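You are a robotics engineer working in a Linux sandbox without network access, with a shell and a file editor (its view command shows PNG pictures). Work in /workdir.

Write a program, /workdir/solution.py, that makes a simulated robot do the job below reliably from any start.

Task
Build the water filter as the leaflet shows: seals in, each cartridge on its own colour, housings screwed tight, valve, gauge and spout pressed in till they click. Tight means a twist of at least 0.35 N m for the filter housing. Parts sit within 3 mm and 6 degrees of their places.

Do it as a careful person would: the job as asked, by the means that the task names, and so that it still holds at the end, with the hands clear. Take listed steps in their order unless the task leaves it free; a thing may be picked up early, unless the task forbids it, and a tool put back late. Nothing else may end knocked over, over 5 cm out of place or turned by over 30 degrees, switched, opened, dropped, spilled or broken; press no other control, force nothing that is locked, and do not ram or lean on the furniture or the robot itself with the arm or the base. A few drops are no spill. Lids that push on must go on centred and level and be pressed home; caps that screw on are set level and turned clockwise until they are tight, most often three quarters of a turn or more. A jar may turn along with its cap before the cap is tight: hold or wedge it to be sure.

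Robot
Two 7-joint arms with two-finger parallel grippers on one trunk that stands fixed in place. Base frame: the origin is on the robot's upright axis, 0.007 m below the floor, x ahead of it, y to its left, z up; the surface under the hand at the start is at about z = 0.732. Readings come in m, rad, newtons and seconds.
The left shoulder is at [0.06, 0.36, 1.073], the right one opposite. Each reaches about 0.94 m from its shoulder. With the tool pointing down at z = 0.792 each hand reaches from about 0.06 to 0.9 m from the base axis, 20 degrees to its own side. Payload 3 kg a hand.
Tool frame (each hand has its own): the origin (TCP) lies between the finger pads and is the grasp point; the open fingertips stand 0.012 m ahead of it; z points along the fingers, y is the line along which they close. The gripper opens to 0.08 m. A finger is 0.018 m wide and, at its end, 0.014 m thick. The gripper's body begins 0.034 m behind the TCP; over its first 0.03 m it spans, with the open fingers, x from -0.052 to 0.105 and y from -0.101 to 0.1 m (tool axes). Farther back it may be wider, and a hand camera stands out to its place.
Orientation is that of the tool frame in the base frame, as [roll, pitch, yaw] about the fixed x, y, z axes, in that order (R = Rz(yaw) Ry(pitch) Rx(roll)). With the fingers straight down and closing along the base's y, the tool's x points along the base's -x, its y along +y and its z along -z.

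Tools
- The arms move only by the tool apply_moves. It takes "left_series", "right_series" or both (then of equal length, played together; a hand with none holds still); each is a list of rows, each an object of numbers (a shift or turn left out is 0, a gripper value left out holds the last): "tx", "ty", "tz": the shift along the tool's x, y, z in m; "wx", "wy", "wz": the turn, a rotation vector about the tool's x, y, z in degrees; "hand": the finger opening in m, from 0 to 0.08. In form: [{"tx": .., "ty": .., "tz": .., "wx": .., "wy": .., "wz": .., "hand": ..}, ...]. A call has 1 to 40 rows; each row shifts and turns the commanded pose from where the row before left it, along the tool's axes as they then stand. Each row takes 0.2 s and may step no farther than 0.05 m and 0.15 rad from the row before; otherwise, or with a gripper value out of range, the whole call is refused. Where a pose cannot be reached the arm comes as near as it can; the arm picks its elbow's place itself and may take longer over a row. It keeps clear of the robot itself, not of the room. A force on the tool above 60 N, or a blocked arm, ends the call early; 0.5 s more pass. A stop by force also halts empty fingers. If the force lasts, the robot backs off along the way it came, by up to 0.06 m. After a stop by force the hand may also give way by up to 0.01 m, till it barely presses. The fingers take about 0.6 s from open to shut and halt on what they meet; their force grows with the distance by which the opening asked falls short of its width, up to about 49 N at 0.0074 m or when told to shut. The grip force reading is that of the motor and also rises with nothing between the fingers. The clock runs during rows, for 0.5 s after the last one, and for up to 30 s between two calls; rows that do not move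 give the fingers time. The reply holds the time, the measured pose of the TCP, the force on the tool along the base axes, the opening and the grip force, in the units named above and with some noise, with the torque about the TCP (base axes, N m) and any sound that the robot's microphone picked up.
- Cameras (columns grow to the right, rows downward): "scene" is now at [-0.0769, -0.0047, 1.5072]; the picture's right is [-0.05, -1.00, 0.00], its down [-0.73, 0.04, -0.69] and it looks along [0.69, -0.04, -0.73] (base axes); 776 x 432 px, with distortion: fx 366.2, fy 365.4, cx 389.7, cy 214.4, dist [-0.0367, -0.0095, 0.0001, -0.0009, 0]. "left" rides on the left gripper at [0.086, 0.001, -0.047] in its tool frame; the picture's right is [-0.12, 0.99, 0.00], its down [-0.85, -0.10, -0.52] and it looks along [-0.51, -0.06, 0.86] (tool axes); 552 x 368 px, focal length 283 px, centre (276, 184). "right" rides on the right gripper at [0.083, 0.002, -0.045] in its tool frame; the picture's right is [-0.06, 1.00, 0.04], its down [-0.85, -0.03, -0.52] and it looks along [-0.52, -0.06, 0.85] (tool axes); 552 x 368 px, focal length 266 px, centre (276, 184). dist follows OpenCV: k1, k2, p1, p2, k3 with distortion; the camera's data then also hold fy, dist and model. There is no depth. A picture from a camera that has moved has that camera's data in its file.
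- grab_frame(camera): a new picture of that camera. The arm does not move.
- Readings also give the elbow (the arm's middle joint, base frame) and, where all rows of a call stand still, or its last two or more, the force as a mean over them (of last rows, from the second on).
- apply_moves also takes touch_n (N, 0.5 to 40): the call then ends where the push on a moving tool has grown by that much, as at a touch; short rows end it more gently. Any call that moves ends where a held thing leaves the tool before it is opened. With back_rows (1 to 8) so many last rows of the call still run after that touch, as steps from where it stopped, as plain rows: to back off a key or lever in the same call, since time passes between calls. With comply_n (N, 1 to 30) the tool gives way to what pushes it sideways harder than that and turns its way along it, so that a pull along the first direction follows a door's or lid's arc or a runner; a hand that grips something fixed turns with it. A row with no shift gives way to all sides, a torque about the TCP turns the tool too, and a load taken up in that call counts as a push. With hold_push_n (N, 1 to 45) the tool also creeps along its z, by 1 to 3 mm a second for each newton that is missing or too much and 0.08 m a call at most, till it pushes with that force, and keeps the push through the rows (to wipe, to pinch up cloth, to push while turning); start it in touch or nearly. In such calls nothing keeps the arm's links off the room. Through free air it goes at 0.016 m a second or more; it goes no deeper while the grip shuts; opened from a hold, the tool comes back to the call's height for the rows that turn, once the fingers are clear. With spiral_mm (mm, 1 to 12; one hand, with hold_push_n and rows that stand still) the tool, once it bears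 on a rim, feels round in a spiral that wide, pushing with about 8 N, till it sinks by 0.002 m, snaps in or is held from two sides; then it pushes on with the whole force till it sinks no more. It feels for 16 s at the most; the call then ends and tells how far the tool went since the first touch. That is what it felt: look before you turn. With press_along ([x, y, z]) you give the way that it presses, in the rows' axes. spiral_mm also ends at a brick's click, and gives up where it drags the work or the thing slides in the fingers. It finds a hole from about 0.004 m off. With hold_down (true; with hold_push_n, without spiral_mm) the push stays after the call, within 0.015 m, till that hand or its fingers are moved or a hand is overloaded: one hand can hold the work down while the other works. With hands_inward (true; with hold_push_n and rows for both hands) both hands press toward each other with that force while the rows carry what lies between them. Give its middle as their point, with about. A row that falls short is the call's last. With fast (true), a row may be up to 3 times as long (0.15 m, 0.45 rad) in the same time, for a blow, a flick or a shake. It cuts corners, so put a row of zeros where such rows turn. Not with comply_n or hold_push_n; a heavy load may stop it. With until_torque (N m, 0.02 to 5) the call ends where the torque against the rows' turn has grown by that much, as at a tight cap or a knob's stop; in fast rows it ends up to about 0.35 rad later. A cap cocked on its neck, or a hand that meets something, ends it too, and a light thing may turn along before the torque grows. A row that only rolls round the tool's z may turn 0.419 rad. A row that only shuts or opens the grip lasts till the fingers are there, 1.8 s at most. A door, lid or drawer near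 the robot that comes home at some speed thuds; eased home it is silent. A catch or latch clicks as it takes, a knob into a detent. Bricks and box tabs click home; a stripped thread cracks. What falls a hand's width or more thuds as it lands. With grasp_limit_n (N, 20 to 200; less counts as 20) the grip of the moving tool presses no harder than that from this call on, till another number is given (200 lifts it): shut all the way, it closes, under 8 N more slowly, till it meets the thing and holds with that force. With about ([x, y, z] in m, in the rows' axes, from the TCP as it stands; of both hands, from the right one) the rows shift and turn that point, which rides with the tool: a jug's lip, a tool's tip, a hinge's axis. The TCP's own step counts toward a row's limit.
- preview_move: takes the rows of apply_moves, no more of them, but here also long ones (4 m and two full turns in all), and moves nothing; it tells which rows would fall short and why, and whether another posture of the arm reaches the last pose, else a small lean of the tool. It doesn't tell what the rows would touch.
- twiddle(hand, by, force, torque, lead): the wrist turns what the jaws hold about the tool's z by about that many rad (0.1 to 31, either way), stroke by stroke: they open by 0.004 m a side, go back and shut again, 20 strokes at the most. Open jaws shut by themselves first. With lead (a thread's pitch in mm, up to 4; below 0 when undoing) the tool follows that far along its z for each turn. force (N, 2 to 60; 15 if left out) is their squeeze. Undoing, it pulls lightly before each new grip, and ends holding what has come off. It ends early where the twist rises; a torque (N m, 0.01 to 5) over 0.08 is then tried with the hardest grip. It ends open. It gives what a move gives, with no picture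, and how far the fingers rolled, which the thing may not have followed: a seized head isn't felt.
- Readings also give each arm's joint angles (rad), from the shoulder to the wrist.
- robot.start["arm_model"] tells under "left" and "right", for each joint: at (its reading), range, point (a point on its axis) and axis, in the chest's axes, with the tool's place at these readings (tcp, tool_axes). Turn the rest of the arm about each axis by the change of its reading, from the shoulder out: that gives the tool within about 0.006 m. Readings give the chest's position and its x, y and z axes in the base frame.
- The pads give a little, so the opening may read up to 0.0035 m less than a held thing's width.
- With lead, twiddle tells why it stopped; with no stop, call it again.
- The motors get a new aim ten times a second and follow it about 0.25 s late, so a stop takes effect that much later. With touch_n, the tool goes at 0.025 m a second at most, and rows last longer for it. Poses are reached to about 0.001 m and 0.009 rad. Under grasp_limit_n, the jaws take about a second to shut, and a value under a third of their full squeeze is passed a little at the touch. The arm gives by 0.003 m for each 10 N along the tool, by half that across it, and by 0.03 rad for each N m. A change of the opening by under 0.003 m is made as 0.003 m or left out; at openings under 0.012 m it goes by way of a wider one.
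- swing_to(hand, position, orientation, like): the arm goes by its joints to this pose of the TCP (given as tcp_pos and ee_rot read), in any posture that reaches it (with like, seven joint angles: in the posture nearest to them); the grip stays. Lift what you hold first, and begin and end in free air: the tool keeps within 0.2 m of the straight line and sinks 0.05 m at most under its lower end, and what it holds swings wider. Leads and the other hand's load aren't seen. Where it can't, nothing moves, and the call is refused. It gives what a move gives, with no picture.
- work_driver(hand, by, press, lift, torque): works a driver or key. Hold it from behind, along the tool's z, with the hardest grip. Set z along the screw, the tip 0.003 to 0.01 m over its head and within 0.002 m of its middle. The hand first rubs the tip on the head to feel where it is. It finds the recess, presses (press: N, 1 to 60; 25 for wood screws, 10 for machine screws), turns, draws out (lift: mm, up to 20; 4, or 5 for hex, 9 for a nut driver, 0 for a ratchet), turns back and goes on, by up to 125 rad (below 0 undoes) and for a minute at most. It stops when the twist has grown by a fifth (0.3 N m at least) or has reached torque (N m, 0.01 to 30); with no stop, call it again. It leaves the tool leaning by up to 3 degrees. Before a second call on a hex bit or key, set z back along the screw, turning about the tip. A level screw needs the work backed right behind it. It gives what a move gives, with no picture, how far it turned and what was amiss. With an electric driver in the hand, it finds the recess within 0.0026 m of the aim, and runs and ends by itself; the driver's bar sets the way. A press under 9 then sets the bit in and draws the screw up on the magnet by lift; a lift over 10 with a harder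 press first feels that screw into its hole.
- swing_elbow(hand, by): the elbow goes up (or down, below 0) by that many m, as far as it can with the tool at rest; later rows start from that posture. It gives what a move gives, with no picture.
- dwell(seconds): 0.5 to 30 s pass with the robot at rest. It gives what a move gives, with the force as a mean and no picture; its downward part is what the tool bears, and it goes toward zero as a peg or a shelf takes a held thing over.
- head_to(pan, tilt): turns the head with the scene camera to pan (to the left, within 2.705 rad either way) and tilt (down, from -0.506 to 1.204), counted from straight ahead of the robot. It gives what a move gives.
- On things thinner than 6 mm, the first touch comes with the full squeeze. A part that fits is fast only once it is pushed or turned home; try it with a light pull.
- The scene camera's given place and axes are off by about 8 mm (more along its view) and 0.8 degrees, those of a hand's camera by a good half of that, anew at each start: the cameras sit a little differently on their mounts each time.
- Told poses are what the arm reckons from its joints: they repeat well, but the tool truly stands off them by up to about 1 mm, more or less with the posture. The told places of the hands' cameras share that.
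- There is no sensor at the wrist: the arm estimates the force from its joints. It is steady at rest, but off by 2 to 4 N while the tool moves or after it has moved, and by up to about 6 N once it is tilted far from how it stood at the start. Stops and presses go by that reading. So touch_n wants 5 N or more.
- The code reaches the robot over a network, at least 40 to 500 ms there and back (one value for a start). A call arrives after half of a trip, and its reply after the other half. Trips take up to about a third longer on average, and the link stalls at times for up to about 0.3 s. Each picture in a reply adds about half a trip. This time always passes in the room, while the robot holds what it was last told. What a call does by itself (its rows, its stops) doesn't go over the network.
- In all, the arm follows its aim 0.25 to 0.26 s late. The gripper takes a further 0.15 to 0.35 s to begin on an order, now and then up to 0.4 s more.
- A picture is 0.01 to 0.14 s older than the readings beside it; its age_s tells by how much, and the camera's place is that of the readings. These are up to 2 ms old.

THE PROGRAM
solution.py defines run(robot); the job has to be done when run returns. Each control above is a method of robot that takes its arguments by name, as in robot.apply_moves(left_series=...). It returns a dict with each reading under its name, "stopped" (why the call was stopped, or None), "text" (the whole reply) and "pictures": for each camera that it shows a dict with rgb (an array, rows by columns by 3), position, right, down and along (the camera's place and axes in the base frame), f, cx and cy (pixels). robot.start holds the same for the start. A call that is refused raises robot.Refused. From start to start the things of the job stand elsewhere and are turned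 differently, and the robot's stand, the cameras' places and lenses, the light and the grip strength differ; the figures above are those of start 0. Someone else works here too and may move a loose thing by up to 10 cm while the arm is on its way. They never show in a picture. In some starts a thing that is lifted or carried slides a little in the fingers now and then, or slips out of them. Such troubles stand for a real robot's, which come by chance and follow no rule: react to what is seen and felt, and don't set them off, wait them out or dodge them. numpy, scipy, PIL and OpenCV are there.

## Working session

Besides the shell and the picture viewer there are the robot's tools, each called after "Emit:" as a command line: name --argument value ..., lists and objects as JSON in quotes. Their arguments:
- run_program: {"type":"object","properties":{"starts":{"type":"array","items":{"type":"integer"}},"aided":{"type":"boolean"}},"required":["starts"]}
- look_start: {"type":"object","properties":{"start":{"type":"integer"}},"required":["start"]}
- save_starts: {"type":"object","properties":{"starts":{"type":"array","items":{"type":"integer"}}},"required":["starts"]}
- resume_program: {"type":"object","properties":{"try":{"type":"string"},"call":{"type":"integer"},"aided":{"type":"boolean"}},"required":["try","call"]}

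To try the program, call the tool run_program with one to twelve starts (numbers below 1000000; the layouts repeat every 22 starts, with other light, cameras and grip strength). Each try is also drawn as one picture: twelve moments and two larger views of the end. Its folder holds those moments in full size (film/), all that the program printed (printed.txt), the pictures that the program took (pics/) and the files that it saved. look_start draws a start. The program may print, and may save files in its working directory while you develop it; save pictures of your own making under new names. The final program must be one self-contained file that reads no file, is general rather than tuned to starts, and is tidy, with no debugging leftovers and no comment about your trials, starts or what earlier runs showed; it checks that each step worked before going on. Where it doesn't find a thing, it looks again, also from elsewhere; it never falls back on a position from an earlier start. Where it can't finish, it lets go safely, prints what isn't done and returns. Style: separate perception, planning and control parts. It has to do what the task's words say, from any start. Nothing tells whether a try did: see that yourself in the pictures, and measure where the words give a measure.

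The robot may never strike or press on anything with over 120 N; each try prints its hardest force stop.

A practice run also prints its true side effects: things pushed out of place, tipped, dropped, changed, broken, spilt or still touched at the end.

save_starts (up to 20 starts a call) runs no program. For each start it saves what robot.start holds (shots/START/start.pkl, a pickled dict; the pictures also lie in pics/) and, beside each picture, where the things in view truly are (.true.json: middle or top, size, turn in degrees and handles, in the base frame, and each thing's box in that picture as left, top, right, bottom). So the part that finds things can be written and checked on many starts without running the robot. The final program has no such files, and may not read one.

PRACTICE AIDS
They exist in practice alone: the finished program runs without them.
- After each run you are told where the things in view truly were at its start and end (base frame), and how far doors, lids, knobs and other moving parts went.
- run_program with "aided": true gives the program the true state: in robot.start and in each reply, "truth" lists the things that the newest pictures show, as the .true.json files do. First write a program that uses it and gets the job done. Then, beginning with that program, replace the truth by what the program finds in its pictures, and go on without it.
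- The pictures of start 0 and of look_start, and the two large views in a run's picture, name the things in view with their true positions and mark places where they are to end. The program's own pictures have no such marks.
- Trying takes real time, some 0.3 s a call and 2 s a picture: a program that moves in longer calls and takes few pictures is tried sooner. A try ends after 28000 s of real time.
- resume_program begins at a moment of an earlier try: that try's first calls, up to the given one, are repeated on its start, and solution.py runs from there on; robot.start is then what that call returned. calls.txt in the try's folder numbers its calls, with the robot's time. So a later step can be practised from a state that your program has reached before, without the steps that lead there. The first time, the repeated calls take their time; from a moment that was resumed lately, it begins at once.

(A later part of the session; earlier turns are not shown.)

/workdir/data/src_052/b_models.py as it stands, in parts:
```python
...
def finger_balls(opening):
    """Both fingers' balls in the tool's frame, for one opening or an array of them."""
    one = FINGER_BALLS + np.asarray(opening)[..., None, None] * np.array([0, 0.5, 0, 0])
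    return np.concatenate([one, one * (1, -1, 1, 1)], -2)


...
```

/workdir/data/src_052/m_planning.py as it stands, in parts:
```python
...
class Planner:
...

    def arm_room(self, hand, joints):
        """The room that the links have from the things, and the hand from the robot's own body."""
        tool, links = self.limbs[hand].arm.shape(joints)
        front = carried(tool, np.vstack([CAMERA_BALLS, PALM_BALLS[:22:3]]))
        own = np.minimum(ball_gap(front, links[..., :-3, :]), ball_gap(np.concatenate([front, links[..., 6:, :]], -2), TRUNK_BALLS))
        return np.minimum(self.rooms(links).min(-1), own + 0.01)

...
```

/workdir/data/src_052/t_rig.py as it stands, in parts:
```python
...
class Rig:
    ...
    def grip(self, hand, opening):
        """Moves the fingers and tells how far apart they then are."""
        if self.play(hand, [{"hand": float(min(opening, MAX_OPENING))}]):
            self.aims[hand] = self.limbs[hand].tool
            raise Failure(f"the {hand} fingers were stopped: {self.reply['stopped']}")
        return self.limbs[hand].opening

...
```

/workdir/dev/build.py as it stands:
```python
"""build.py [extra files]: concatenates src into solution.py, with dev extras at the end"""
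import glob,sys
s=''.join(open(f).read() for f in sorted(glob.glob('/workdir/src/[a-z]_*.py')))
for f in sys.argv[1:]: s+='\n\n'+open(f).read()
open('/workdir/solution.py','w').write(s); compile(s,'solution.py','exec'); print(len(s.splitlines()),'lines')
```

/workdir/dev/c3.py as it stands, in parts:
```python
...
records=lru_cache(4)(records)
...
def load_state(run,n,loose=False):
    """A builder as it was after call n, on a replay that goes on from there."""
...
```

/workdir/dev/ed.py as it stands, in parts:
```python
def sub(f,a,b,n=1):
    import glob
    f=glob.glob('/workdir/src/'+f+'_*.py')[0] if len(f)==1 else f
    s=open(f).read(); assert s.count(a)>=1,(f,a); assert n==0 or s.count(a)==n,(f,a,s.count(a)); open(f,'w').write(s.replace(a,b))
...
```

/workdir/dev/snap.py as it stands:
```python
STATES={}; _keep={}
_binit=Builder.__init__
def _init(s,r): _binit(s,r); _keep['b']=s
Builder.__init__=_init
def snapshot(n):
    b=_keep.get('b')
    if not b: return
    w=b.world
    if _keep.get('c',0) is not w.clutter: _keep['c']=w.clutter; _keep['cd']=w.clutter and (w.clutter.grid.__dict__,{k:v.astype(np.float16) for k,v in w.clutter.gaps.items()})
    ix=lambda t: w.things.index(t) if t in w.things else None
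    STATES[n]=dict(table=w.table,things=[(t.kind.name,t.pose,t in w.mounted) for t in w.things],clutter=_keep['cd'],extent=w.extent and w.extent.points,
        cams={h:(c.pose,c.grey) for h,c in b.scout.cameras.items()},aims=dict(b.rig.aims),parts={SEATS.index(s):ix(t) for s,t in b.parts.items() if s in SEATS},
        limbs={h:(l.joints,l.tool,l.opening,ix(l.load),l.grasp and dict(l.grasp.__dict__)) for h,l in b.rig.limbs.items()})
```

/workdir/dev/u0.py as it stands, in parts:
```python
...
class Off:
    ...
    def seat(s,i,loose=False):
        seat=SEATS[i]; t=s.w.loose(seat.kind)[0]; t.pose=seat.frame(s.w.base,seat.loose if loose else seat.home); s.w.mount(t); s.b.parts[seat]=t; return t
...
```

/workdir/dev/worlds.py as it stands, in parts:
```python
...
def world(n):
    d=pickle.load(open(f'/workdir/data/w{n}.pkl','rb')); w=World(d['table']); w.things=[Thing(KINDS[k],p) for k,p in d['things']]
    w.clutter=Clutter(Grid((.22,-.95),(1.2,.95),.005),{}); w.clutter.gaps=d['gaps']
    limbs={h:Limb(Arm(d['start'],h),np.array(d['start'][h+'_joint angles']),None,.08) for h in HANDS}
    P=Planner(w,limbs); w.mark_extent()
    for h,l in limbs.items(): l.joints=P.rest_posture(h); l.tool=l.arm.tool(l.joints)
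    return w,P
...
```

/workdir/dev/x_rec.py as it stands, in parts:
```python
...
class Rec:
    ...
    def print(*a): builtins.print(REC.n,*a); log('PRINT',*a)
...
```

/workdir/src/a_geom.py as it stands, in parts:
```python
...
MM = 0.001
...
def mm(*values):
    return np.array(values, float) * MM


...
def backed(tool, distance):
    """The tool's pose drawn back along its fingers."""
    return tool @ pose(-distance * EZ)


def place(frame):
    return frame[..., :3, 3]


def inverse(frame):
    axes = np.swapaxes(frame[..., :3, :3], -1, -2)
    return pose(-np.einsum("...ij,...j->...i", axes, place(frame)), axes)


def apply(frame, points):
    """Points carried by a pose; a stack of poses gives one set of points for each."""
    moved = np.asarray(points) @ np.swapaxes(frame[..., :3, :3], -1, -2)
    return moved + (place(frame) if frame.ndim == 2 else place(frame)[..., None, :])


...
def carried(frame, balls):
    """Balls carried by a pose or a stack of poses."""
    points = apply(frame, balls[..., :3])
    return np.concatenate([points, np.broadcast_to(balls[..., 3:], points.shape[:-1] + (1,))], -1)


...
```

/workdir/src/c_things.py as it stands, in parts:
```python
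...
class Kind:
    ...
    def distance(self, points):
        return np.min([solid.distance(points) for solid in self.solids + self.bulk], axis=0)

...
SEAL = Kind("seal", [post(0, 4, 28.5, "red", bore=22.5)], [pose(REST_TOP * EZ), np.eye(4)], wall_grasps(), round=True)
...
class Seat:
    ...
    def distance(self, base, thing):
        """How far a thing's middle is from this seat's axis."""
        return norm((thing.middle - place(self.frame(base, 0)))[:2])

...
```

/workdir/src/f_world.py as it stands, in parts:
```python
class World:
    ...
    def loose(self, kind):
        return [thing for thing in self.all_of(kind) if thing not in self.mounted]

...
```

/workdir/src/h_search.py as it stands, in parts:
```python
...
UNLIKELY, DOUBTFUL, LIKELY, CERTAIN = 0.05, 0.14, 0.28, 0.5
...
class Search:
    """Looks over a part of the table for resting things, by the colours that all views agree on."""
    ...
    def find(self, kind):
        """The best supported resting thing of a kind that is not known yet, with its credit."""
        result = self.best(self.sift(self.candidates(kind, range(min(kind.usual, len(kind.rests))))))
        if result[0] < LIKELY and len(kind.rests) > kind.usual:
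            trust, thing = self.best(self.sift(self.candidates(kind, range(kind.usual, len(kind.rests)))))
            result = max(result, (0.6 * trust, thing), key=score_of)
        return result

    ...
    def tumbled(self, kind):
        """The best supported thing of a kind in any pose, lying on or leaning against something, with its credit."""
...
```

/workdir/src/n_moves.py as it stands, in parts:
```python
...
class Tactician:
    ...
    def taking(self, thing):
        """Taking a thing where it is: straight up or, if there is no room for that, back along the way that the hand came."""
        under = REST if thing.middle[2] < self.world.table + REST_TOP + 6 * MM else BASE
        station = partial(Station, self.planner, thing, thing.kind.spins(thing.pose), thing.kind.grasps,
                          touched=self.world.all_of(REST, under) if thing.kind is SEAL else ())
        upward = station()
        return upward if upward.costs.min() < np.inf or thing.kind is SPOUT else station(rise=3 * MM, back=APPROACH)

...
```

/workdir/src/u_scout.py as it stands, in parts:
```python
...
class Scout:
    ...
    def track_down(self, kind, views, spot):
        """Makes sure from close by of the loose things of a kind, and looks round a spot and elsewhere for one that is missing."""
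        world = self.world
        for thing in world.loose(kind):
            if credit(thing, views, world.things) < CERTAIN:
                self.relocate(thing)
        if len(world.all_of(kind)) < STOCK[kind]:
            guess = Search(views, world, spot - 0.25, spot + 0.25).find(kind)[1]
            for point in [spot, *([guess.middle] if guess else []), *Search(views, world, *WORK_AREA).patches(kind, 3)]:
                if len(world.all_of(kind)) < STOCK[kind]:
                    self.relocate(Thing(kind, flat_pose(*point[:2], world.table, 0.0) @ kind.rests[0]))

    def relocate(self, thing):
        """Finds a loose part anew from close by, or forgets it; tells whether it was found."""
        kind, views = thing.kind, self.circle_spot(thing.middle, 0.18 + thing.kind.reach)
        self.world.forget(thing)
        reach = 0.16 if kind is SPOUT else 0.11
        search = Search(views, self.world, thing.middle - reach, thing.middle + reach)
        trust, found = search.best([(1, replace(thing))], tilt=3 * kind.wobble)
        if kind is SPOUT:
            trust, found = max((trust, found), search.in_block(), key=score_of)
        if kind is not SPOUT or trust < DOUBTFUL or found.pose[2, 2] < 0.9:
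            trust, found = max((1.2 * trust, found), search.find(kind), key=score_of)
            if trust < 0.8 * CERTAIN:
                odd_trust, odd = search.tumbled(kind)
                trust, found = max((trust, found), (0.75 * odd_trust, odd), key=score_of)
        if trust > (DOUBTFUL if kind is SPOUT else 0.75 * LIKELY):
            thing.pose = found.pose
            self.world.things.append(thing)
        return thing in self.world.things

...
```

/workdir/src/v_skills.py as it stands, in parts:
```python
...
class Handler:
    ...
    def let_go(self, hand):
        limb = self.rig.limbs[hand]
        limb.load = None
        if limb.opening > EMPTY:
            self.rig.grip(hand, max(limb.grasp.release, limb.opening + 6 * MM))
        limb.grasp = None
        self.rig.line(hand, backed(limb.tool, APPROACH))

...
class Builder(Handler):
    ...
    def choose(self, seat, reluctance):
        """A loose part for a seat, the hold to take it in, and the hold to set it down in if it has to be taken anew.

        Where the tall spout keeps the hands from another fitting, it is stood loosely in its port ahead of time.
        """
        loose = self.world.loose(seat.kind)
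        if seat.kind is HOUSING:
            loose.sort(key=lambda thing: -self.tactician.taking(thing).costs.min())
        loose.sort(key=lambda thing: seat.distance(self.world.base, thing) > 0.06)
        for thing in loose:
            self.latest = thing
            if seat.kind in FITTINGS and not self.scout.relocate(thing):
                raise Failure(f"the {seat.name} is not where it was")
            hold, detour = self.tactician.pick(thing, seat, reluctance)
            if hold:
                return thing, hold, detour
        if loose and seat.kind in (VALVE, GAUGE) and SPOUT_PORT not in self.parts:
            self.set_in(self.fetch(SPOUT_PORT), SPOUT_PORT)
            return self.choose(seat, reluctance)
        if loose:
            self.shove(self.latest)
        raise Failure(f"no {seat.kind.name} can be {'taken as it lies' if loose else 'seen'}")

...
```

```bash
cd /workdir && cat > /tmp/e.py <<'EOF'
exec(open('/workdir/dev/ed.py').read())
sub('m','''    def arm_room(self, hand, joints):''','''    def freest_opening(self, tool, least):
        """The opening, of the least and a few wider ones, at which the fingers have most room to be drawn back."""
        openings, tools = least + mm(0, 4, 8), np.array([backed(tool, distance) for distance in mm(0, 15, 30)])
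        rooms = [self.rooms(carried(tools, finger_balls(opening)), table=False).min() for opening in openings]
        return openings[np.argmax(rooms - 0.1 * openings)]

    def arm_room(self, hand, joints):''')
sub('v','''            self.rig.grip(hand, max(limb.grasp.release, limb.opening + 6 * MM))''','''            self.rig.grip(hand, self.planner.freest_opening(limb.tool, max(limb.grasp.release, limb.opening + 6 * MM)))''')
sub('u','''            if trust < 0.8 * CERTAIN:
                odd_trust''','''            if trust < 0.8 * CERTAIN or kind is SEAL:
                odd_trust''')
sub('u','''            guess = Search(views, world, spot - 0.25, spot + 0.25).find(kind)[1]
''','''            search = Search(views, world, spot - 0.25, spot + 0.25)
            _, guess = search.tumbled(kind) if kind is SEAL else search.find(kind)
''')
sub('v','''            loose.sort(key=lambda thing: -self.tactician.taking(thing).costs.min())
''','''            loose.sort(key=lambda thing: -self.tactician.taking(thing).costs.min())
        elif seat.kind is SEAL:
            loose.sort(key=lambda thing: -carried(thing.pose, SEAL.balls)[:, 2].max())
''')
sub('v','''        Where the tall spout keeps the hands from another fitting, it is stood loosely in its port ahead of time.
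''','''        Housings that are hard to take go first, and so do seals that lie high, since they may lie on another.
        Where the tall spout keeps the hands from another fitting, it is stood loosely in its port ahead of time.
''')
EOF
python /tmp/e.py && grep -n "def backed" -A4 src/a_geom.py && grep -n "def carried" -A6 src/a_geom.py && cat dev/c3.py && cat dev/x_rec.py
```

```text
98:def backed(tool, distance):
99-    """The tool's pose drawn back along its fingers."""
100-    return tool @ pose(-distance * EZ)
101-
102-
310:def carried(frame, balls):
311-    """Balls carried by a pose or a stack of poses."""
312-    points = apply(frame, balls[..., :3])
313-    return np.concatenate([points, np.broadcast_to(balls[..., 3:], points.shape[:-1] + (1,))], -1)
314-
315-
316-def ball_gap(a, b):
import sys; __name__='x'; A=sys.argv[1:]
exec(open('/workdir/dev/replay.py').read())
def views_of(run):
    R=records(run); start=decode(R[0][2])
    class Rb: pass
    rb=Rb(); rb.start=start; rig=Rig(rb); w=World(.73); sc=Scout(rig,Tactician(Planner(w,rig.limbs)),None); out={}
    for i,(n,k,r) in enumerate(R[1:],1):
        if isinstance(r,str): continue
        if n=='grab_frame':
            rig.picture=lambda c: decode(r)['pictures'][c]; v=sc.view(k['camera']); v.truth=r.get('truth',[]); v.hand=k['camera']; out[i]=v
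        else: rig.note(r)
    for c in sc.cameras.values(): c.grey=table_colour([v for v in list(out.values())[:10] if v.camera is c],.725)
    return sc,out
def true_base(v):
    t=[t for t in v.truth if 'base' in t['name']]
    return t and flat_pose(*t[0]['centre'][:2],t[0]['foot_top_z'][0],t[0]['yaw']*DEG)

class REC: n=0; truth=[]
from functools import lru_cache
records=lru_cache(4)(records)
@lru_cache(8)
def states(run): return pickle.load(open((glob.glob(f'/workdir/runs/{run}*/states.pkl')+[f'/workdir/data/states/{run}.pkl'])[0],'rb'))
def load_state(run,n,loose=False):
    """A builder as it was after call n, on a replay that goes on from there."""
    global REC,_logf
    S=states(run)[n]; rp=Replay(run); _logf=sys.stdout if os.environ.get('V') else open('/tmp/replay.txt','a'); REC=Rec(rp); b=Builder(REC); rp.i=REC.n=n
    w=b.world; w.table=S['table']; w.extent=None if S['extent'] is None else Delaunay(S['extent'])
    K={k.name:k for k in [BASE,LEAFLET,UNSEEN,*STOCK]}
    w.things=[Thing(K[k],p) for k,p,m in S['things']]
    for t,(k,p,m) in zip(w.things,S['things']):
        if m: w.mount(t)
    if S['clutter']:
        g=Grid((0,0),(1,1),.1); g.__dict__=S['clutter'][0]; w.clutter=Clutter(g,{}); w.clutter.gaps={k:v.astype(float) for k,v in S['clutter'][1].items()}
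    for h,c in b.scout.cameras.items(): c.pose,c.grey=S['cams'][h]
    b.rig.aims=dict(S['aims']); b.parts={SEATS[s]:w.things[t] for s,t in S['parts'].items() if t is not None}
    b.rig.reply=next(r[2] for r in rp.R[n::-1] if r[0]!='grab_frame' and not isinstance(r[2],str))
    for h,l in b.rig.limbs.items():
        l.joints,l.tool,l.opening,i,g=S['limbs'][h]; l.load=None if i is None else w.things[i]; l.grasp=g and Grasp(**{k:g[k] for k in ('frame','width','opening','cost')})
    return b
def views_at(run,n,calls):
    b=load_state(run,n); R=records(run); out=[]
    for i in calls:
        if R[i][0]=='grab_frame':
            bb=load_state(run,i-1); bb.scout.cameras=b.scout.cameras; v=bb.scout.view(R[i][1]['camera']); v.truth=R[i][2].get('truth',[]); v.n=i; out.append(v)
    c=b.scout.cameras; b=load_state(run,n); b.scout.cameras=c; return b,out
# ---- development only: records every call and prints what perception found
import pickle,time,traceback,os
np.set_printoptions(precision=2,suppress=True,linewidth=200)
LOG=[]
def log(*a):
    s=' '.join(str(x) for x in a); LOG.append(s); _logf.write(s+'\n'); _logf.flush()
def brief(name,kw,r):
    if name=='grab_frame': return 'pic '+kw['camera']
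    h=kw.get('hand') or ('left' if 'left_series' in kw else 'right'); rows=kw.get(h+'_series',[])
    what='swing' if name=='swing_to' else 'grip %.0f'%(rows[0]['hand']*1e3) if len(rows)==1 and list(rows[0])==['hand'] else 'rows%d'%len(rows) if rows else name
    opt={k:v for k,v in kw.items() if k in('touch_n','until_torque','hold_push_n','spiral_mm')}
    extra=[l for l in r['text'].split('\n') if not l.startswith(('t:','left_','right_','chest','head pan')) and 'joints allow' not in l and 'stops so far' not in l]
    extra=[l.replace('the force on the tool','F').replace('The commanded pose now lies on','CMD')[:170] for l in extra]
    return f"{h[0]} {what} {opt or ''} t{r['t']:.0f} p{np.array(r[h+'_tcp_pos'])*1e3} F{np.array(r[h+'_contact_force'])} T{np.array(r[h+'_ft_torque'])} w{r[h+'_width']*1e3:.1f} {extra or ''}"+(f" q{np.array(r[h+'_joint angles'])}" if name=='swing_to' else '')
class Rec:
    def __init__(s,robot): s.r=robot; s.start=robot.start; s.Refused=robot.Refused; s.n=0; s.truth=[]; s.f=None if 'Replay' in globals() else open('rec.pkl','wb'); s.save(('start',{},robot.start))
    def save(s,x):
        if s.f:
            n,k,r=x
            if isinstance(r,dict) and r.get('pictures'): r=dict(r,pictures={c:dict(p,rgb=cv2.imencode('.png',p['rgb'],[cv2.IMWRITE_PNG_COMPRESSION,1])[1]) for c,p in r['pictures'].items()})
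            pickle.dump((n,k,r),s.f); s.f.flush()
    def __getattr__(s,name):
        def f(**kw):
            snapshot(s.n); s.n+=1
            try: r=getattr(s.r,name)(**kw)
            except s.Refused as e: s.save((name,kw,str(e))); log(s.n,'REFUSED',name,e); raise
            s.save((name,kw,r)); log(s.n,brief(name,kw,r))
            if name=='grab_frame': s.truth=r.get('truth',[])
            return r
        return f
def rel(f): return '%s r%s'%(place(f)*1e3,rotvec(f[:3,:3])/DEG)
def tr(thing):
    c=apply(thing.pose,np.mean([[sg*max(sg*s.frame[i,3]+s.extent(s.frame[i,:3]) for s in thing.kind.solids) for i in range(3)] for sg in (-1,1)],0)-(thing.kind is BASE)*1.5*MM*EZ); ts=[t for t in REC.truth if thing.kind.name.split()[-1] in t['name'] and 'centre' in t]
    if not ts: return ''
    t=min(ts,key=lambda t:norm(t['centre']-c)); return 'TE %s yaw %s tilt %s'%((t['centre']-c)*1e3,t.get('yaw'),t.get('tilt'))
def hook(cls,name,after=None,before=None):
    f=getattr(cls,name)
    def g(s,*a,**k):
        b=before(s,*a,**k) if before else None
        r=None
        try: r=f(s,*a,**k); return r
        finally:
            if after:
                try: after(s,b,r,*a,**k)
                except Exception: log('hook',traceback.format_exc())
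    setattr(cls,name,g)
exec(open('/workdir/dev/hooks.py').read())
exec(open('/workdir/dev/snap.py').read())
_run=run
def run(robot):
    global REC,_logf,print
    _logf=open('log.txt' if 'Replay' not in globals() else '/tmp/replay.txt','w'); REC=Rec(robot); t0=time.time(); c0=time.process_time()
    import builtins
    def print(*a): builtins.print(REC.n,*a); log('PRINT',*a)
    try: _run(REC)
    except Exception: print(traceback.format_exc()[-900:])
    if 'Replay' not in globals(): pickle.dump(STATES,open('states.pkl','wb'))
    import resource; print('real %.0f cpu %.0f mem %.0f'%(time.time()-t0,time.process_time()-c0,resource.getrusage(resource.RUSAGE_SELF).ru_maxrss/1e3))
```

```bash
cd /workdir && ls runs | tail -50 && ls runs/*/states.pkl | tail -20 && df -h . | tail -1 && cat dev/hooks.py | cut -c1-220
```

```text
049_start176
049_start177
049_start178
049_start179
049_start180
049_start189
049_start192
049_start194
050_start189
050_start204
050_start205
050_start206
050_start207
050_start214
050_start217
050_start218
051_start176
051_start179
051_start189
051_start214
052_start198
052_start199
052_start200
052_start201
052_start202
052_start203
052_start208
052_start209
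053_start210
053_start211
053_start212
053_start213
053_start215
053_start216
053_start219
053_start236
054_start220
054_start227
054_start228
054_start229
054_start233
054_start239
054_start240
054_start258
056_start227
057_start227
058_start227
059_start240
060_start240
061_start240
runs/051_start176/states.pkl
runs/051_start179/states.pkl
runs/051_start189/states.pkl
runs/051_start214/states.pkl
runs/052_start198/states.pkl
runs/052_start199/states.pkl
runs/052_start200/states.pkl
runs/052_start201/states.pkl
runs/052_start202/states.pkl
runs/052_start203/states.pkl
runs/052_start208/states.pkl
runs/052_start209/states.pkl
runs/053_start210/states.pkl
runs/053_start211/states.pkl
runs/053_start212/states.pkl
runs/053_start213/states.pkl
runs/053_start215/states.pkl
runs/053_start216/states.pkl
runs/053_start219/states.pkl
runs/053_start236/states.pkl
/dev/vda        252G   18G   65G  22% /
hook(Scout,'refresh',lambda s,b,r,t,views,**k: log('   refresh',t.kind.name,'moved',(t.middle-apply(b,t.kind.middle))*1e3,'%.1fdeg'%(gap(b,t.pose)[1]/DEG),'sup %.2f like %.2f'%(support(t,views,s.world.things),likeness(t,
SEEN=[]
hook(Scout,'view',lambda s,b,r,*a: (SEEN.append(r),SEEN.__delitem__(slice(0,-3))))
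def _ml(s,b,views,hand,*a,**k):
    l=s.rig.limbs[hand]; w=s.world; views=list(SEEN)
    if views and l.load and l.grasp.frame is not b: log('   load slid',rel(inverse(l.grasp.frame)@b),'in base',rel(inverse(w.base.pose)@l.load.pose),'sup',np.array([[support(t,[v],w.things) for v in views] for t in (l.lo
hook(Scout,'measure_load',_ml,lambda s,hand,*a,**k:(SEEN.clear(),s.rig.limbs[hand].grasp.frame)[1])
hook(Scout,'calibrate',lambda s,b,r,*a: log('   cams',[rel(c.pose) for c in s.cameras.values()],'table %.4f'%s.world.table,tr(s.world.base)))
hook(Search,'best',lambda s,b,r,*a,**k: r and r[1] and log('   found',r[1].kind.name,'%.2f'%r[0],r[1].middle*1e3))
hook(Builder,'fill',None,lambda s,seat: log('=====',seat.name))
hook(Tactician,'pick',lambda s,b,r,*a: log('   pick',[h and '%s tilt %.0f w%.0f cost %.1f'%(h.hand,h.grasp.tilt/DEG,h.grasp.width*1e3,h.cost) for h in r]))
hook(Scout,'relocate',lambda s,b,r,t,*a: log('   relocate',t.kind.name,'moved',(t.middle-apply(b,t.kind.middle))*1e3,'%.1fdeg'%(gap(b,t.pose)[1]/DEG),tr(t)),lambda s,t,*a,**k:t.pose)
hook(Tactician,'stroke',lambda s,b,r,t,turn,*a: r and log('   stroke %.2f of %.2f %s tilt %.0f w%.0f cost %.1f'%(r[1],turn,r[0].hand,r[0].grasp.tilt/DEG,r[0].grasp.width*1e3,r[0].cost)))
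hook(Search,'in_seat',lambda s,b,r,t: log('   in_seat %.2f'%r[0],rel(inverse(s.world.base.pose)@r[1].pose),tr(r[1])))
def draw(v,things,focus,others,r=200,span=.06):
    sc=float(np.clip(r/(span*v.focal/norm(focus-place(v.pose))),1,8)); c=v.project(focus)[0]; c=np.clip(c,0,[552,368])
    M=np.array([[sc,0,r-sc*c[0]],[0,sc,r-sc*c[1]]]); im=cv2.warpAffine(np.clip(v.rgb/v.camera.grey*95,0,255).astype(np.uint8)[...,::-1].copy(),M,(2*r,2*r),flags=cv2.INTER_CUBIC)
    for t in things:
        l=outline(t,place(v.pose),span/25,others); l=l[v.shows(l.points)]
        for p in v.project(l.points)[0]@M[:,:2].T+M[:,2]:
            x,y=int(round(p[0])),int(round(p[1]))
            if 0<=x<2*r and 0<=y<2*r: im[y:y+2,x:x+2]=(0,255,0)
    cv2.putText(im,str(REC.n),(4,18),0,.6,(0,255,255),2); return im
SHEET=[]; DRAW=[int(x) for x in os.environ.get('DRAW','').split(',') if x]
def show(views,things,focus,others):
    if REC.n in DRAW:
        SHEET.extend(draw(v,things,focus,others,span=float(os.environ.get('SPAN',.06))) for v in views[:4]); L=SHEET+[SHEET[0]*0]*(-len(SHEET)%4 if len(SHEET)>4 else 0)
        cv2.imwrite('/workdir/dev/a.png',np.vstack([np.hstack(L[i:i+4]) for i in range(0,len(L),4)]))
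hook(Scout,'measure_load',lambda s,b,v,hand,*a,**k: s.rig.limbs[hand].load and show(SEEN,[s.rig.limbs[hand].load,s.world.base],place(s.rig.limbs[hand].load.pose),s.world.things))
hook(Scout,'refresh',lambda s,b,r,t,views,**k: (t.kind is not BASE or os.environ.get('BASE')) and show(views,[t,s.world.base],t.middle,s.world.things))
if hasattr(Scout,'feel_table'): hook(Scout,'feel_table',lambda s,b,r: log('   table %.4f -> %.4f'%(b,s.world.table)),lambda s:s.world.table)
```

```bash
cd /workdir && cat > dev/v1.py <<'EOF'
exec(open('/workdir/dev/c3.py').read())
for run in A:
    R=records(run); out=[]
    for i in range(1,len(R)-1):
        n,k,r=R[i]
        if n!='apply_moves' or isinstance(r,str) or R[i+1][0]!='apply_moves': continue
        h='left' if 'left_series' in k else 'right'; rows=k[h+'_series']; nx=R[i+1][1].get(h+'_series',[])
        if len(rows)==1 and list(rows[0])==['hand'] and rows[0]['hand']>0 and nx and abs(sum(x.get('tz',0) for x in nx)+.06)<.012:
            b=load_state(run,i-1); l=b.rig.limbs[h]; l.load=None
            t=min(b.world.things,key=lambda t:t.kind.distance(apply(inverse(t.pose),place(l.tool)[None]))[0])
            least=rows[0]['hand']; o=b.planner.freest_opening(l.tool,least)
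            tools=np.array([backed(l.tool,d) for d in mm(0,15,30)])
            rooms=[b.planner.rooms(carried(tools, finger_balls(op)), table=False).min() for op in least+mm(0,4,8)]
            out.append('%s %.0f+%.0f %s'%(t.kind.name[:7],least*1e3,(o-least)*1e3,np.round(np.array(rooms)*1e3,1)))
    print(run,'; '.join(out))
EOF
OMP_NUM_THREADS=1 python dev/v1.py 053_start210 053_start211 053_start236 052_start198 2>&1 | tail
```

```text
053_start210 seal 12+0 [ 0.4 -1.1 -2.4]; seal 12+0 [-0.7 -2.  -3. ]; seal 12+0 [ 0.1 -1.3 -2.4]; black c 47+8 [3.3 5.2 7.2]; white c 47+8 [3.6 5.6 7.6]; orange  47+8 [3.5 5.5 7.5]; housing 66+8 [4.2 6.2 8.2]; housing 66+8 [4.3 6.3 8.3]; housing 66+8 [4.4 6.4 8.4]; housing 66+8 [4.6 6.6 8.6]; housing 66+8 [3.9 5.9 7.9]; housing 66+8 [4.3 6.3 8.3]; valve 41+8 [4. 6. 8.]; valve 41+8 [3.3 5.3 7.3]; valve 26+8 [3.7 5.7 7.7]; valve 26+8 [3.7 5.7 7.7]; valve 41+8 [3.7 5.7 7.7]; gauge 42+8 [4. 6. 8.]; gauge 42+8 [3.4 5.4 7.4]; gauge 42+8 [4. 6. 8.]; gauge 42+8 [3.9 5.9 7.8]; gauge 42+8 [3.9 5.9 7.9]; spout 17+8 [3.7 5.7 7.7]; spout 17+8 [3.5 5.5 7.5]
053_start211 seal 12+0 [-0.1 -1.5 -2.5]; seal 12+0 [-0.8 -1.9 -2.3]; seal 12+0 [-1.2 -2.5 -2.7]; black c 47+8 [3.3 5.3 7.3]; white c 47+8 [3.9 5.9 7.9]; orange  47+8 [3.3 5.3 7.3]; housing 65+8 [4.2 6.2 8.2]; housing 65+8 [4.3 6.2 8.2]; housing 66+8 [4.6 6.6 8.6]; housing 66+8 [4.2 6.2 8.2]; housing 66+8 [3.9 5.9 7.9]; housing 66+8 [3.9 5.9 7.9]; housing 66+8 [3.9 5.9 7.9]; housing 66+8 [4.3 6.3 8.3]; housing 66+8 [3.4 5.4 7.4]; valve 61+8 [4. 6. 8.]; valve 41+8 [3.5 5.5 7.5]; valve 41+8 [4. 6. 8.]; valve 41+8 [3.7 5.7 7.7]; valve 26+8 [3.7 5.7 7.7]; valve 41+8 [4.2 6.2 8.2]; valve 41+8 [3.5 5.5 7.5]; gauge 42+8 [3.9 5.9 7.9]; gauge 42+8 [3.8 5.8 7.8]; gauge 42+8 [3.8 5.8 7.8]; gauge 42+8 [3.9 5.9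 7.9]; gauge 42+8 [3.9 5.9 7.9]; spout 17+8 [3.6 5.6 7.6]; spout 17+8 [3.4 5.4 7.4]
053_start236 base 80+0 [1.1 1.1 1.1]; seal 12+0 [ 0.  -1.5 -2.7]; seal 12+0 [-0.  -1.4 -2.4]; seal 12+0 [-0.2 -1.5 -2.3]; black c 47+8 [3.8 5.8 7.8]; white c 47+8 [3.8 5.8 7.8]; orange  47+8 [3.7 5.7 7.7]; housing 66+8 [4.6 6.6 8.6]; housing 66+8 [4.3 6.3 8.3]; housing 65+8 [4. 6. 8.]; housing 66+8 [4.4 6.4 8.4]; housing 66+8 [4.4 6.4 8.4]; housing 66+8 [4.5 6.5 8.5]; housing 66+0 [4.4 4.7 3. ]; housing 66+8 [4.4 6.4 8.4]; valve 41+8 [4. 6. 8.]; valve 41+8 [3.7 5.7 7.7]; valve 26+8 [3.9 5.9 7.9]; valve 41+8 [3.9 5.9 7.9]; valve 41+8 [3.8 5.8 7.8]; gauge 26+8 [3.7 4.9 5.6]; gauge 42+8 [3.9 5.8 7.8]; gauge 42+8 [3.9 5.9 7.9]; gauge 42+8 [3.8 5.8 7.8]; spout 17+8 [3.5 5.5 7.5]; spout 17+8 [3.9 5.9 7.9]
052_start198 seal 12+0 [-0.3 -1.7 -2.7]; seal 12+0 [ 1.1 -0.3 -1.5]; seal 12+0 [ 0.8 -0.3 -0.7]; black c 47+8 [3.8 5.8 7.8]; white c 47+8 [3.8 5.8 7.8]; orange  47+8 [3.8 5.8 7.8]; housing 65+8 [4. 6. 8.]; housing 66+8 [4.6 6.5 8.5]; housing 66+8 [4.7 6.7 8.7]; housing 66+8 [4.4 6.4 8.4]; housing 66+8 [4.5 6.5 8.5]; housing 66+8 [4.3 6.3 8.2]; valve 41+8 [4. 6. 8.]; valve 41+8 [2.4 4.4 6.4]; valve 26+8 [4. 6. 8.]; valve 42+8 [3.9 5.9 7.9]; valve 41+8 [3.7 5.7 7.7]; gauge 42+8 [3.8 5.8 7.8]; gauge 42+8 [4. 6. 8.]; gauge 42+8 [4. 6. 8.]; gauge 42+8 [3.7 5.7 7.7]; spout 17+8 [3.5 5.5 7.5]; spout 17+8 [3.6 5.6 7.6]
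```

```bash
cd /workdir && python dev/build.py && python dev/lint.py | tail -1 && python dev/build.py dev/x_rec.py && python -c "import runpy; runpy.run_path('solution.py')" && cp -r src data/src_062 && nproc
```

```text
2951 lines
[]
3011 lines
2
```

Emit:
run_program --starts '[227,228,240,221,222,223,224,225]' --aided true

```text
start 227: the program ran to its end; ended at 2609 s after 1117 calls; force stops 1, the hardest at 64 N; side effects: filter bowl0 on the floor; picture: runs/062_start227/film.png
truly, at the start (base frame, m): filter base middle [0.706, -0.168, 0.754], turned 78.0 degrees; red seal middle [0.571, -0.271, 0.745], turned -2.0 degrees; white sediment cartridge middle [0.459, -0.43, 0.779], turned 79.0 degrees; red seal middle [0.572, -0.187, 0.745], turned -172.0 degrees; black carbon cartridge middle [0.811, -0.203, 0.779], turned 144.0 degrees; red seal middle [0.569, -0.102, 0.745], turned -11.0 degrees; orange mineral cartridge middle [0.578, -0.355, 0.779], turned -11.0 degrees; filter housing middle [0.851, -0.067, 0.757], turned 9.0 degrees; filter housing middle [0.634, 0.303, 0.757], turned 99.0 degrees; filter housing middle [0.385, 0.172, 0.757], turned -78.0 degrees; inlet valve middle [0.738, 0.104, 0.737], turned -88.0 degrees; pressure gauge middle [0.824, 0.087, 0.742], turned -59.0 degrees; swan neck spout middle [0.499, 0.154, 0.812], turned 108.0 degrees; fittings block middle [0.575, 0.146, 0.74], turned 108.0 degrees; turmeric cup middle [0.543, -0.444, 0.746], turned 52.0 degrees; leaflet middle [0.396, -0.145, 0.862], turned 93.0 degrees
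truly, at the end (base frame, m): filter base middle [0.704, -0.169, 0.754], turned 78.0 degrees; white sediment cartridge middle [0.665, -0.249, 0.807], turned -87.0 degrees; red seal middle [0.701, -0.081, 0.759], turned 89.0 degrees; black carbon cartridge middle [0.683, -0.164, 0.807], turned 148.0 degrees; orange mineral cartridge middle [0.701, -0.08, 0.807], turned 17.0 degrees; filter housing middle [0.665, -0.249, 0.825], turned -53.0 degrees; filter housing middle [0.683, -0.165, 0.825], turned 12.0 degrees; inlet valve middle [0.738, 0.104, 0.737], turned -88.0 degrees; pressure gauge middle [0.824, 0.087, 0.742], turned -59.0 degrees; swan neck spout middle [0.499, 0.154, 0.812], turned 108.0 degrees; leaflet middle [0.4, -0.718, 0.862], turned 95.0 degrees
124 seal at the orange spigot: the seal slipped out of the fingers
249 housing at the black spigot: the housing slipped out of the fingers
392 housing at the black spigot: the left fingers were stopped: stopped in row 1 (left hand): the force on the tool passed its limit at 64 N (the readings are from after the stop); the commanded pose is now the measured one
642 housing at the orange spigot: no housing can be seen
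709 housing at the orange spigot: no housing can be seen
776 housing at the orange spigot: no housing can be seen
846 housing at the orange spigot: no housing can be seen
915 housing at the orange spigot: no housing can be seen
980 housing at the orange spigot: no housing can be seen
1045 housing at the orange spigot: no housing can be seen
1115 housing at the orange spigot: no housing can be seen
1115 Stopped: the housing at the orange spigot could not be fitted.
1117 Not done: housing at the orange spigot, valve, gauge, spout.
1117 real 3218 cpu 904 mem 653

start 228: the program ran to its end; ended at 2093 s after 862 calls; force stops 0; side effects: none; picture: runs/062_start228/film.png
truly, at the start (base frame, m): filter base middle [0.721, -0.171, 0.756], turned 88.0 degrees; red seal middle [0.615, -0.236, 0.747], turned -155.0 degrees; white sediment cartridge middle [0.875, -0.104, 0.781], turned -63.0 degrees; red seal middle [0.582, -0.152, 0.747], turned -7.0 degrees; black carbon cartridge middle [0.928, -0.347, 0.781], turned 39.0 degrees; red seal middle [0.557, -0.063, 0.747], turned 177.0 degrees; orange mineral cartridge middle [0.586, -0.333, 0.781], turned 5.0 degrees; filter housing middle [0.786, 0.037, 0.759], turned 97.0 degrees; filter housing middle [0.688, 0.281, 0.759], turned -58.0 degrees; filter housing middle [0.42, 0.146, 0.759], turned -94.0 degrees; inlet valve middle [0.636, 0.065, 0.739], turned -78.0 degrees; pressure gauge middle [0.503, 0.24, 0.744], turned -105.0 degrees; swan neck spout middle [0.577, 0.154, 0.814], turned 102.0 degrees; leaflet middle [0.42, -0.178, 0.864], turned 95.0 degrees; fittings block middle [0.651, 0.138, 0.742], turned 102.0 degrees; turmeric cup middle [0.575, -0.428, 0.748], turned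 14.0 degrees
truly, at the end (base frame, m): filter base middle [0.771, -0.165, 0.756], turned -24.0 degrees; red seal middle [0.701, -0.111, 0.761], turned 56.0 degrees; white sediment cartridge middle [0.702, -0.11, 0.809], turned 3.0 degrees; black carbon cartridge middle [0.781, -0.145, 0.809], turned 55.0 degrees; orange mineral cartridge middle [0.859, -0.181, 0.809], turned -88.0 degrees; filter housing middle [0.702, -0.11, 0.827], turned 19.0 degrees; filter housing middle [0.859, -0.18, 0.827], turned -100.0 degrees; filter housing middle [0.78, -0.145, 0.827], turned -5.0 degrees; inlet valve middle [0.641, -0.156, 0.786], turned -23.0 degrees; pressure gauge middle [0.714, -0.188, 0.781], turned -24.0 degrees; swan neck spout middle [0.884, -0.264, 0.837], turned -24.0 degrees; leaflet middle [0.425, -0.701, 0.864], turned 89.0 degrees
60 seal at the black spigot: the seal slipped out of the fingers
332 housing at the white spigot: the housing slipped out of the fingers
862 The water filter is built.
862 real 3114 cpu 668 mem 627

start 240: the program ran to its end; ended at 1798 s after 853 calls; force stops 0; side effects: none; picture: runs/062_start240/film.png
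truly, at the start (base frame, m): filter base middle [0.878, -0.163, 0.749], turned -77.0 degrees; red seal middle [0.545, -0.316, 0.74], turned 177.0 degrees; white sediment cartridge middle [0.521, -0.41, 0.774], turned 55.0 degrees; red seal middle [0.54, -0.234, 0.74], turned 15.0 degrees; black carbon cartridge middle [0.637, -0.296, 0.774], turned -179.0 degrees; red seal middle [0.529, -0.151, 0.74], turned -167.0 degrees; orange mineral cartridge middle [0.702, -0.17, 0.774], turned 78.0 degrees; filter housing middle [0.753, 0.064, 0.752], turned 174.0 degrees; filter housing middle [0.632, -0.068, 0.752], turned 39.0 degrees; filter housing middle [0.383, 0.087, 0.752], turned -117.0 degrees; inlet valve middle [0.485, -0.044, 0.732], turned -54.0 degrees; pressure gauge middle [0.677, 0.204, 0.741], turned 89.0 degrees; swan neck spout middle [0.497, 0.077, 0.807], turned 110.0 degrees; seal rest middle [0.537, -0.232, 0.731], turned 94.0 degrees; chilli cup middle [0.62, -0.512, 0.741], turned 138.0 degrees; turmeric cup middle [0.533, -0.495, 0.741], turned 17.0 degrees
truly, at the end (base frame, m): filter base middle [0.8, -0.29, 0.749], turned -99.0 degrees; white sediment cartridge middle [0.836, -0.208, 0.802], turned -65.0 degrees; black carbon cartridge middle [0.822, -0.293, 0.802], turned -176.0 degrees; orange mineral cartridge middle [0.809, -0.378, 0.802], turned 60.0 degrees; filter housing middle [0.808, -0.378, 0.82], turned 4.0 degrees; filter housing middle [0.836, -0.208, 0.82], turned 39.0 degrees; filter housing middle [0.822, -0.293, 0.82], turned 97.0 degrees; inlet valve middle [0.776, -0.162, 0.779], turned -100.0 degrees; pressure gauge middle [0.764, -0.24, 0.774], turned -99.0 degrees; swan neck spout middle [0.734, -0.424,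 0.83], turned -100.0 degrees
734 spout: the spout slipped out of the fingers
853 The water filter is built.
853 real 2440 cpu 330 mem 623

start 221: the program ran to its end; ended at 1681 s after 728 calls; force stops 0; side effects: none; picture: runs/062_start221/film.png
truly, at the start (base frame, m): filter base middle [0.54, 0.081, 0.742], turned 6.0 degrees; red seal middle [0.793, 0.174, 0.733], turned -174.0 degrees; white sediment cartridge middle [0.666, 0.291, 0.767], turned 157.0 degrees; red seal middle [0.78, 0.096, 0.733], turned 172.0 degrees; black carbon cartridge middle [0.724, 0.341, 0.767], turned -125.0 degrees; red seal middle [0.77, 0.002, 0.733], turned 179.0 degrees; orange mineral cartridge middle [0.735, -0.067, 0.767], turned 159.0 degrees; filter housing middle [0.479, -0.106, 0.745], turned 98.0 degrees; filter housing middle [0.44, -0.195, 0.745], turned 81.0 degrees; filter housing middle [0.433, 0.264, 0.781], turned -160.0 degrees; inlet valve middle [0.604, -0.246, 0.724], turned 103.0 degrees; pressure gauge middle [0.849, -0.194, 0.734], turned -60.0 degrees; swan neck spout middle [0.744, -0.263, 0.799], turned -109.0 degrees; fittings block middle [0.688, -0.211, 0.728], turned -109.0 degrees; cardamom cup middle [0.594, 0.433, 0.734], turned -30.0 degrees; chilli cup middle [0.716, 0.429, 0.734], turned -30.0 degrees
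truly, at the end (base frame, m): filter base middle [0.538, 0.08, 0.742], turned 5.0 degrees; white sediment cartridge middle [0.45, 0.093, 0.795], turned 92.0 degrees; black carbon cartridge middle [0.536, 0.102, 0.795], turned -159.0 degrees; red seal middle [0.621, 0.11, 0.747], turned 92.0 degrees; orange mineral cartridge middle [0.622, 0.11, 0.795], turned 179.0 degrees; filter housing middle [0.45, 0.094, 0.813], turned 179.0 degrees; filter housing middle [0.535, 0.102, 0.813], turned -151.0 degrees; filter housing middle [0.621, 0.11, 0.813], turned 169.0 degrees; inlet valve middle [0.42, 0.024, 0.771], turned 6.0 degrees; pressure gauge middle [0.499, 0.032, 0.767], turned 6.0 degrees; swan neck spout middle [0.684, 0.05, 0.823], turned 5.0 degrees
434 valve: the valve is not where it was
728 The water filter is built.
728 real 2370 cpu 344 mem 669

start 222: the program ran to its end; ended at 1468 s after 743 calls; force stops 0; side effects: none; picture: runs/062_start222/film.png
truly, at the start (base frame, m): filter base middle [0.569, 0.208, 0.759], turned -119.0 degrees; red seal middle [0.791, 0.283, 0.75], turned 154.0 degrees; white sediment cartridge middle [0.55, 0.43, 0.784], turned -177.0 degrees; red seal middle [0.766, 0.195, 0.75], turned -4.0 degrees; black carbon cartridge middle [0.724, 0.386, 0.784], turned -147.0 degrees; red seal middle [0.747, 0.113, 0.75], turned -21.0 degrees; orange mineral cartridge middle [0.809, 0.368, 0.784], turned -50.0 degrees; filter housing middle [0.48, 0.008, 0.762], turned -79.0 degrees; filter housing middle [0.544, -0.178, 0.762], turned 3.0 degrees; filter housing middle [0.758, -0.184, 0.762], turned 58.0 degrees; inlet valve middle [0.749, -0.061, 0.744], turned 68.0 degrees; pressure gauge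 middle [0.753, 0.016, 0.747], turned 33.0 degrees; swan neck spout middle [0.825, -0.148, 0.817], turned -97.0 degrees; cardamom cup middle [0.636, 0.513, 0.751], turned 12.0 degrees; chilli cup middle [0.743, 0.469, 0.751], turned 9.0 degrees; mustard seed cup middle [0.657, 0.599, 0.751], turned -112.0 degrees
truly, at the end (base frame, m): filter base middle [0.577, 0.203, 0.759], turned -128.0 degrees; white sediment cartridge middle [0.647, 0.257, 0.812], turned 150.0 degrees; black carbon cartridge middle [0.595, 0.19, 0.812], turned -180.0 degrees; orange mineral cartridge middle [0.541, 0.121, 0.812], turned -89.0 degrees; filter housing middle [0.594, 0.19, 0.83], turned -156.0 degrees; filter housing middle [0.647, 0.257, 0.83], turned -59.0 degrees; filter housing middle [0.541, 0.122, 0.83], turned -148.0 degrees; inlet valve middle [0.618, 0.327, 0.789], turned -128.0 degrees; pressure gauge middle [0.569, 0.264, 0.784], turned -128.0 degrees; swan neck spout middle [0.455, 0.118, 0.84], turned -127.0 degrees
743 The water filter is built.
743 real 2112 cpu 279 mem 623

start 223: the program did not end by itself; ended at 39 s after 26 calls; force stops 0; side effects: none; picture: runs/062_start223/film.png
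truly, at the start (base frame, m): filter base middle [0.525, -0.204, 0.757], turned 174.0 degrees; red seal middle [0.806, -0.085, 0.748], turned -17.0 degrees; white sediment cartridge middle [0.71, 0.026, 0.782], turned -141.0 degrees; red seal middle [0.78, -0.167, 0.748], turned -17.0 degrees; black carbon cartridge middle [0.85, -0.011, 0.782], turned 67.0 degrees; red seal middle [0.755, -0.249, 0.748], turned -17.0 degrees; orange mineral cartridge middle [0.607, -0.323, 0.782], turned -133.0 degrees; filter housing middle [0.64, -0.001, 0.796], turned 147.0 degrees; filter housing middle [0.797, -0.525, 0.76], turned -29.0 degrees; filter housing middle [0.725, -0.386, 0.76], turned -130.0 degrees; inlet valve middle [0.609, -0.56, 0.74], turned -91.0 degrees; pressure gauge middle [0.458, -0.363, 0.745], turned -2.0 degrees; swan neck spout middle [0.694, -0.532, 0.815], turned -113.0 degrees; fittings block middle [0.641, -0.477, 0.743], turned -113.0 degrees; cardamom cup middle [0.708, 0.108, 0.749], turned -34.0 degrees; seal rest middle [0.78, -0.167, 0.739], turned -107.0 degrees
truly, at the end (base frame, m): filter base middle [0.525, -0.204, 0.757], turned 174.0 degrees; red seal middle [0.806, -0.085, 0.748], turned -17.0 degrees; white sediment cartridge middle [0.71, 0.026, 0.782], turned -141.0 degrees; red seal middle [0.78, -0.167, 0.748], turned -17.0 degrees; black carbon cartridge middle [0.85, -0.011, 0.782], turned 67.0 degrees; red seal middle [0.755, -0.249, 0.748], turned -17.0 degrees; orange mineral cartridge middle [0.607, -0.323, 0.782], turned -133.0 degrees; filter housing middle [0.64, -0.001, 0.796], turned 147.0 degrees; filter housing middle [0.797, -0.525, 0.76], turned -29.0 degrees; filter housing middle [0.725, -0.386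, 0.76], turned -130.0 degrees; inlet valve middle [0.609, -0.56, 0.74], turned -91.0 degrees; pressure gauge middle [0.458, -0.363, 0.745], turned -2.0 degrees; swan neck spout middle [0.694, -0.532, 0.815], turned -113.0 degrees

start 224: the program ran to its end; ended at 1720 s after 844 calls; force stops 0; side effects: none; picture: runs/062_start224/film.png
truly, at the start (base frame, m): filter base middle [0.664, -0.16, 0.756], turned -89.0 degrees; red seal middle [0.826, -0.073, 0.747], turned -168.0 degrees; white sediment cartridge middle [0.817, 0.043, 0.781], turned 112.0 degrees; red seal middle [0.815, -0.16, 0.747], turned -1.0 degrees; black carbon cartridge middle [0.721, 0.054, 0.781], turned 33.0 degrees; red seal middle [0.811, -0.243, 0.747], turned 10.0 degrees; orange mineral cartridge middle [0.542, -0.037, 0.781], turned 24.0 degrees; filter housing middle [0.463, -0.413, 0.76], turned -4.0 degrees; filter housing middle [0.762, -0.369, 0.76], turned -107.0 degrees; filter housing middle [0.571, -0.338, 0.76], turned 44.0 degrees; inlet valve middle [0.688, -0.448, 0.739], turned -96.0 degrees; pressure gauge middle [0.508, -0.525, 0.749], turned -116.0 degrees; swan neck spout middle [0.778, -0.575, 0.814], turned -103.0 degrees; fittings block middle [0.716, -0.529, 0.742], turned -103.0 degrees; cardamom cup middle [0.699, 0.193, 0.748], turned 38.0 degrees
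truly, at the end (base frame, m): filter base middle [0.662, -0.157, 0.756], turned -89.0 degrees; red seal middle [0.684, -0.156, 0.761], turned -41.0 degrees; white sediment cartridge middle [0.681, -0.07, 0.809], turned 140.0 degrees; black carbon cartridge middle [0.684, -0.156, 0.809], turned 24.0 degrees; orange mineral cartridge middle [0.686, -0.242, 0.809], turned -9.0 degrees; filter housing middle [0.684, -0.156, 0.827], turned -170.0 degrees; filter housing middle [0.682, -0.07, 0.827], turned -130.0 degrees; filter housing middle [0.686, -0.242, 0.827], turned -156.0 degrees; inlet valve middle [0.615, -0.035, 0.786], turned -88.0 degrees; pressure gauge middle [0.617, -0.115, 0.781], turned -89.0 degrees; swan neck spout middle [0.621, -0.3, 0.837], turned -89.0 degrees
229 housing at the black spigot: the housing is not where it was
391 housing at the white spigot: the housing is not properly between the fingers
432 housing at the white spigot: the fingers met something on their way to the housing
844 The water filter is built.
844 real 2605 cpu 433 mem 629

start 225: the program ran to its end; ended at 1768 s after 814 calls; force stops 0; side effects: none; picture: runs/062_start225/film.png
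truly, at the start (base frame, m): filter base middle [0.561, 0.062, 0.756], turned -170.0 degrees; red seal middle [0.737, 0.138, 0.747], turned 30.0 degrees; white sediment cartridge middle [0.78, 0.203, 0.781], turned -83.0 degrees; red seal middle [0.779, 0.065, 0.747], turned -174.0 degrees; black carbon cartridge middle [0.59, 0.218, 0.781], turned 123.0 degrees; red seal middle [0.807, -0.013, 0.747], turned -158.0 degrees; orange mineral cartridge middle [0.712, 0.23, 0.781], turned -135.0 degrees; filter housing middle [0.492, -0.086, 0.76], turned 124.0 degrees; filter housing middle [0.627, -0.221, 0.76], turned 88.0 degrees; filter housing middle [0.841, -0.17, 0.76], turned -164.0 degrees; inlet valve middle [0.769, -0.405, 0.739], turned 25.0 degrees; pressure gauge middle [0.676, -0.111, 0.744], turned 132.0 degrees; swan neck spout middle [0.838, -0.324, 0.814], turned -81.0 degrees; cardamom cup middle [0.546, 0.311, 0.748], turned -23.0 degrees; fittings block middle [0.764, -0.305, 0.742], turned -81.0 degrees; mustard seed cup middle [0.573, 0.419, 0.748], turned -103.0 degrees
truly, at the end (base frame, m): filter base middle [0.557, 0.06, 0.756], turned -167.0 degrees; red seal middle [0.646, 0.057, 0.761], turned 43.0 degrees; white sediment cartridge middle [0.646, 0.057, 0.809], turned -95.0 degrees; red seal middle [0.562, 0.039, 0.761], turned 136.0 degrees; black carbon cartridge middle [0.562, 0.039, 0.809], turned -35.0 degrees; red seal middle [0.478, 0.02, 0.761], turned 90.0 degrees; orange mineral cartridge middle [0.478, 0.02, 0.809], turned -155.0 degrees; filter housing middle [0.562, 0.039, 0.827], turned -11.0 degrees; filter housing middle [0.478, 0.02, 0.827], turned 26.0 degrees; filter housing middle [0.646, 0.057, 0.827],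 turned -145.0 degrees; inlet valve middle [0.667, 0.13, 0.786], turned -168.0 degrees; pressure gauge middle [0.59, 0.112, 0.781], turned -167.0 degrees; swan neck spout middle [0.408, 0.072, 0.837], turned -168.0 degrees
133 seal at the orange spigot: the seal has slid too far in the fingers
219 black cartridge: the black cartridge slipped out of the fingers
814 The water filter is built.
814 real 2428 cpu 375 mem 652
```

```bash
cd /workdir && ls runs/062_start223 && cat runs/062_start223/printed.txt | tail -20; tail -15 runs/062_start223/log.txt | cut -c1-200; tail -3 runs/062_start223/calls.txt | cut -c1-200; free -m; dmesg 2>/dev/null | tail -5
```

```text
calls.txt
film
film.png
log.txt
pics
printed.txt
rec.pkl
solution.py
   cams ['[1.   3.11 6.14] r[-0.01  0.25 -0.11]', '[-4.36  2.13 -4.46] r[0.1  0.01 0.2 ]'] table 0.7325 TE [0.07 0.44 0.28] yaw 174.0 tilt 0
   found leaflet 0.77 [ 971.78 -236.09  864.64]
   found leaflet 0.77 [1095.6   299.93  864.64]
   found block 0.66 [ 640.81 -476.7   739.97]
   found seal 0.81 [805.72 -84.96 748.47]
   found seal 0.83 [ 780.38 -167.12  748.47]
   found seal 0.82 [ 755.02 -249.23  748.47]
   found rest 0.71 [ 780.46 -167.    739.47]
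   found housing 0.35 [640.94  -0.2  802.84]
   found housing 0.33 [ 720.64 -382.05  761.17]
   found housing 0.28 [ 794.45 -530.69  761.17]
   found black cartridge 0.81 [849.95 -11.   782.47]
   found white cartridge 0.53 [710.67  26.72 782.47]
   found orange cartridge 0.72 [ 607.69 -322.83  782.47]
   found valve 0.65 [ 609.98 -558.74  741.47]
24 36.6 s grab_frame
25 39.2 s swing_to
26 39.3 s grab_frame
               total        used        free      shared  buff/cache   available
Mem:            3984         376        3402          13         467        3608
Swap:              0           0           0
```

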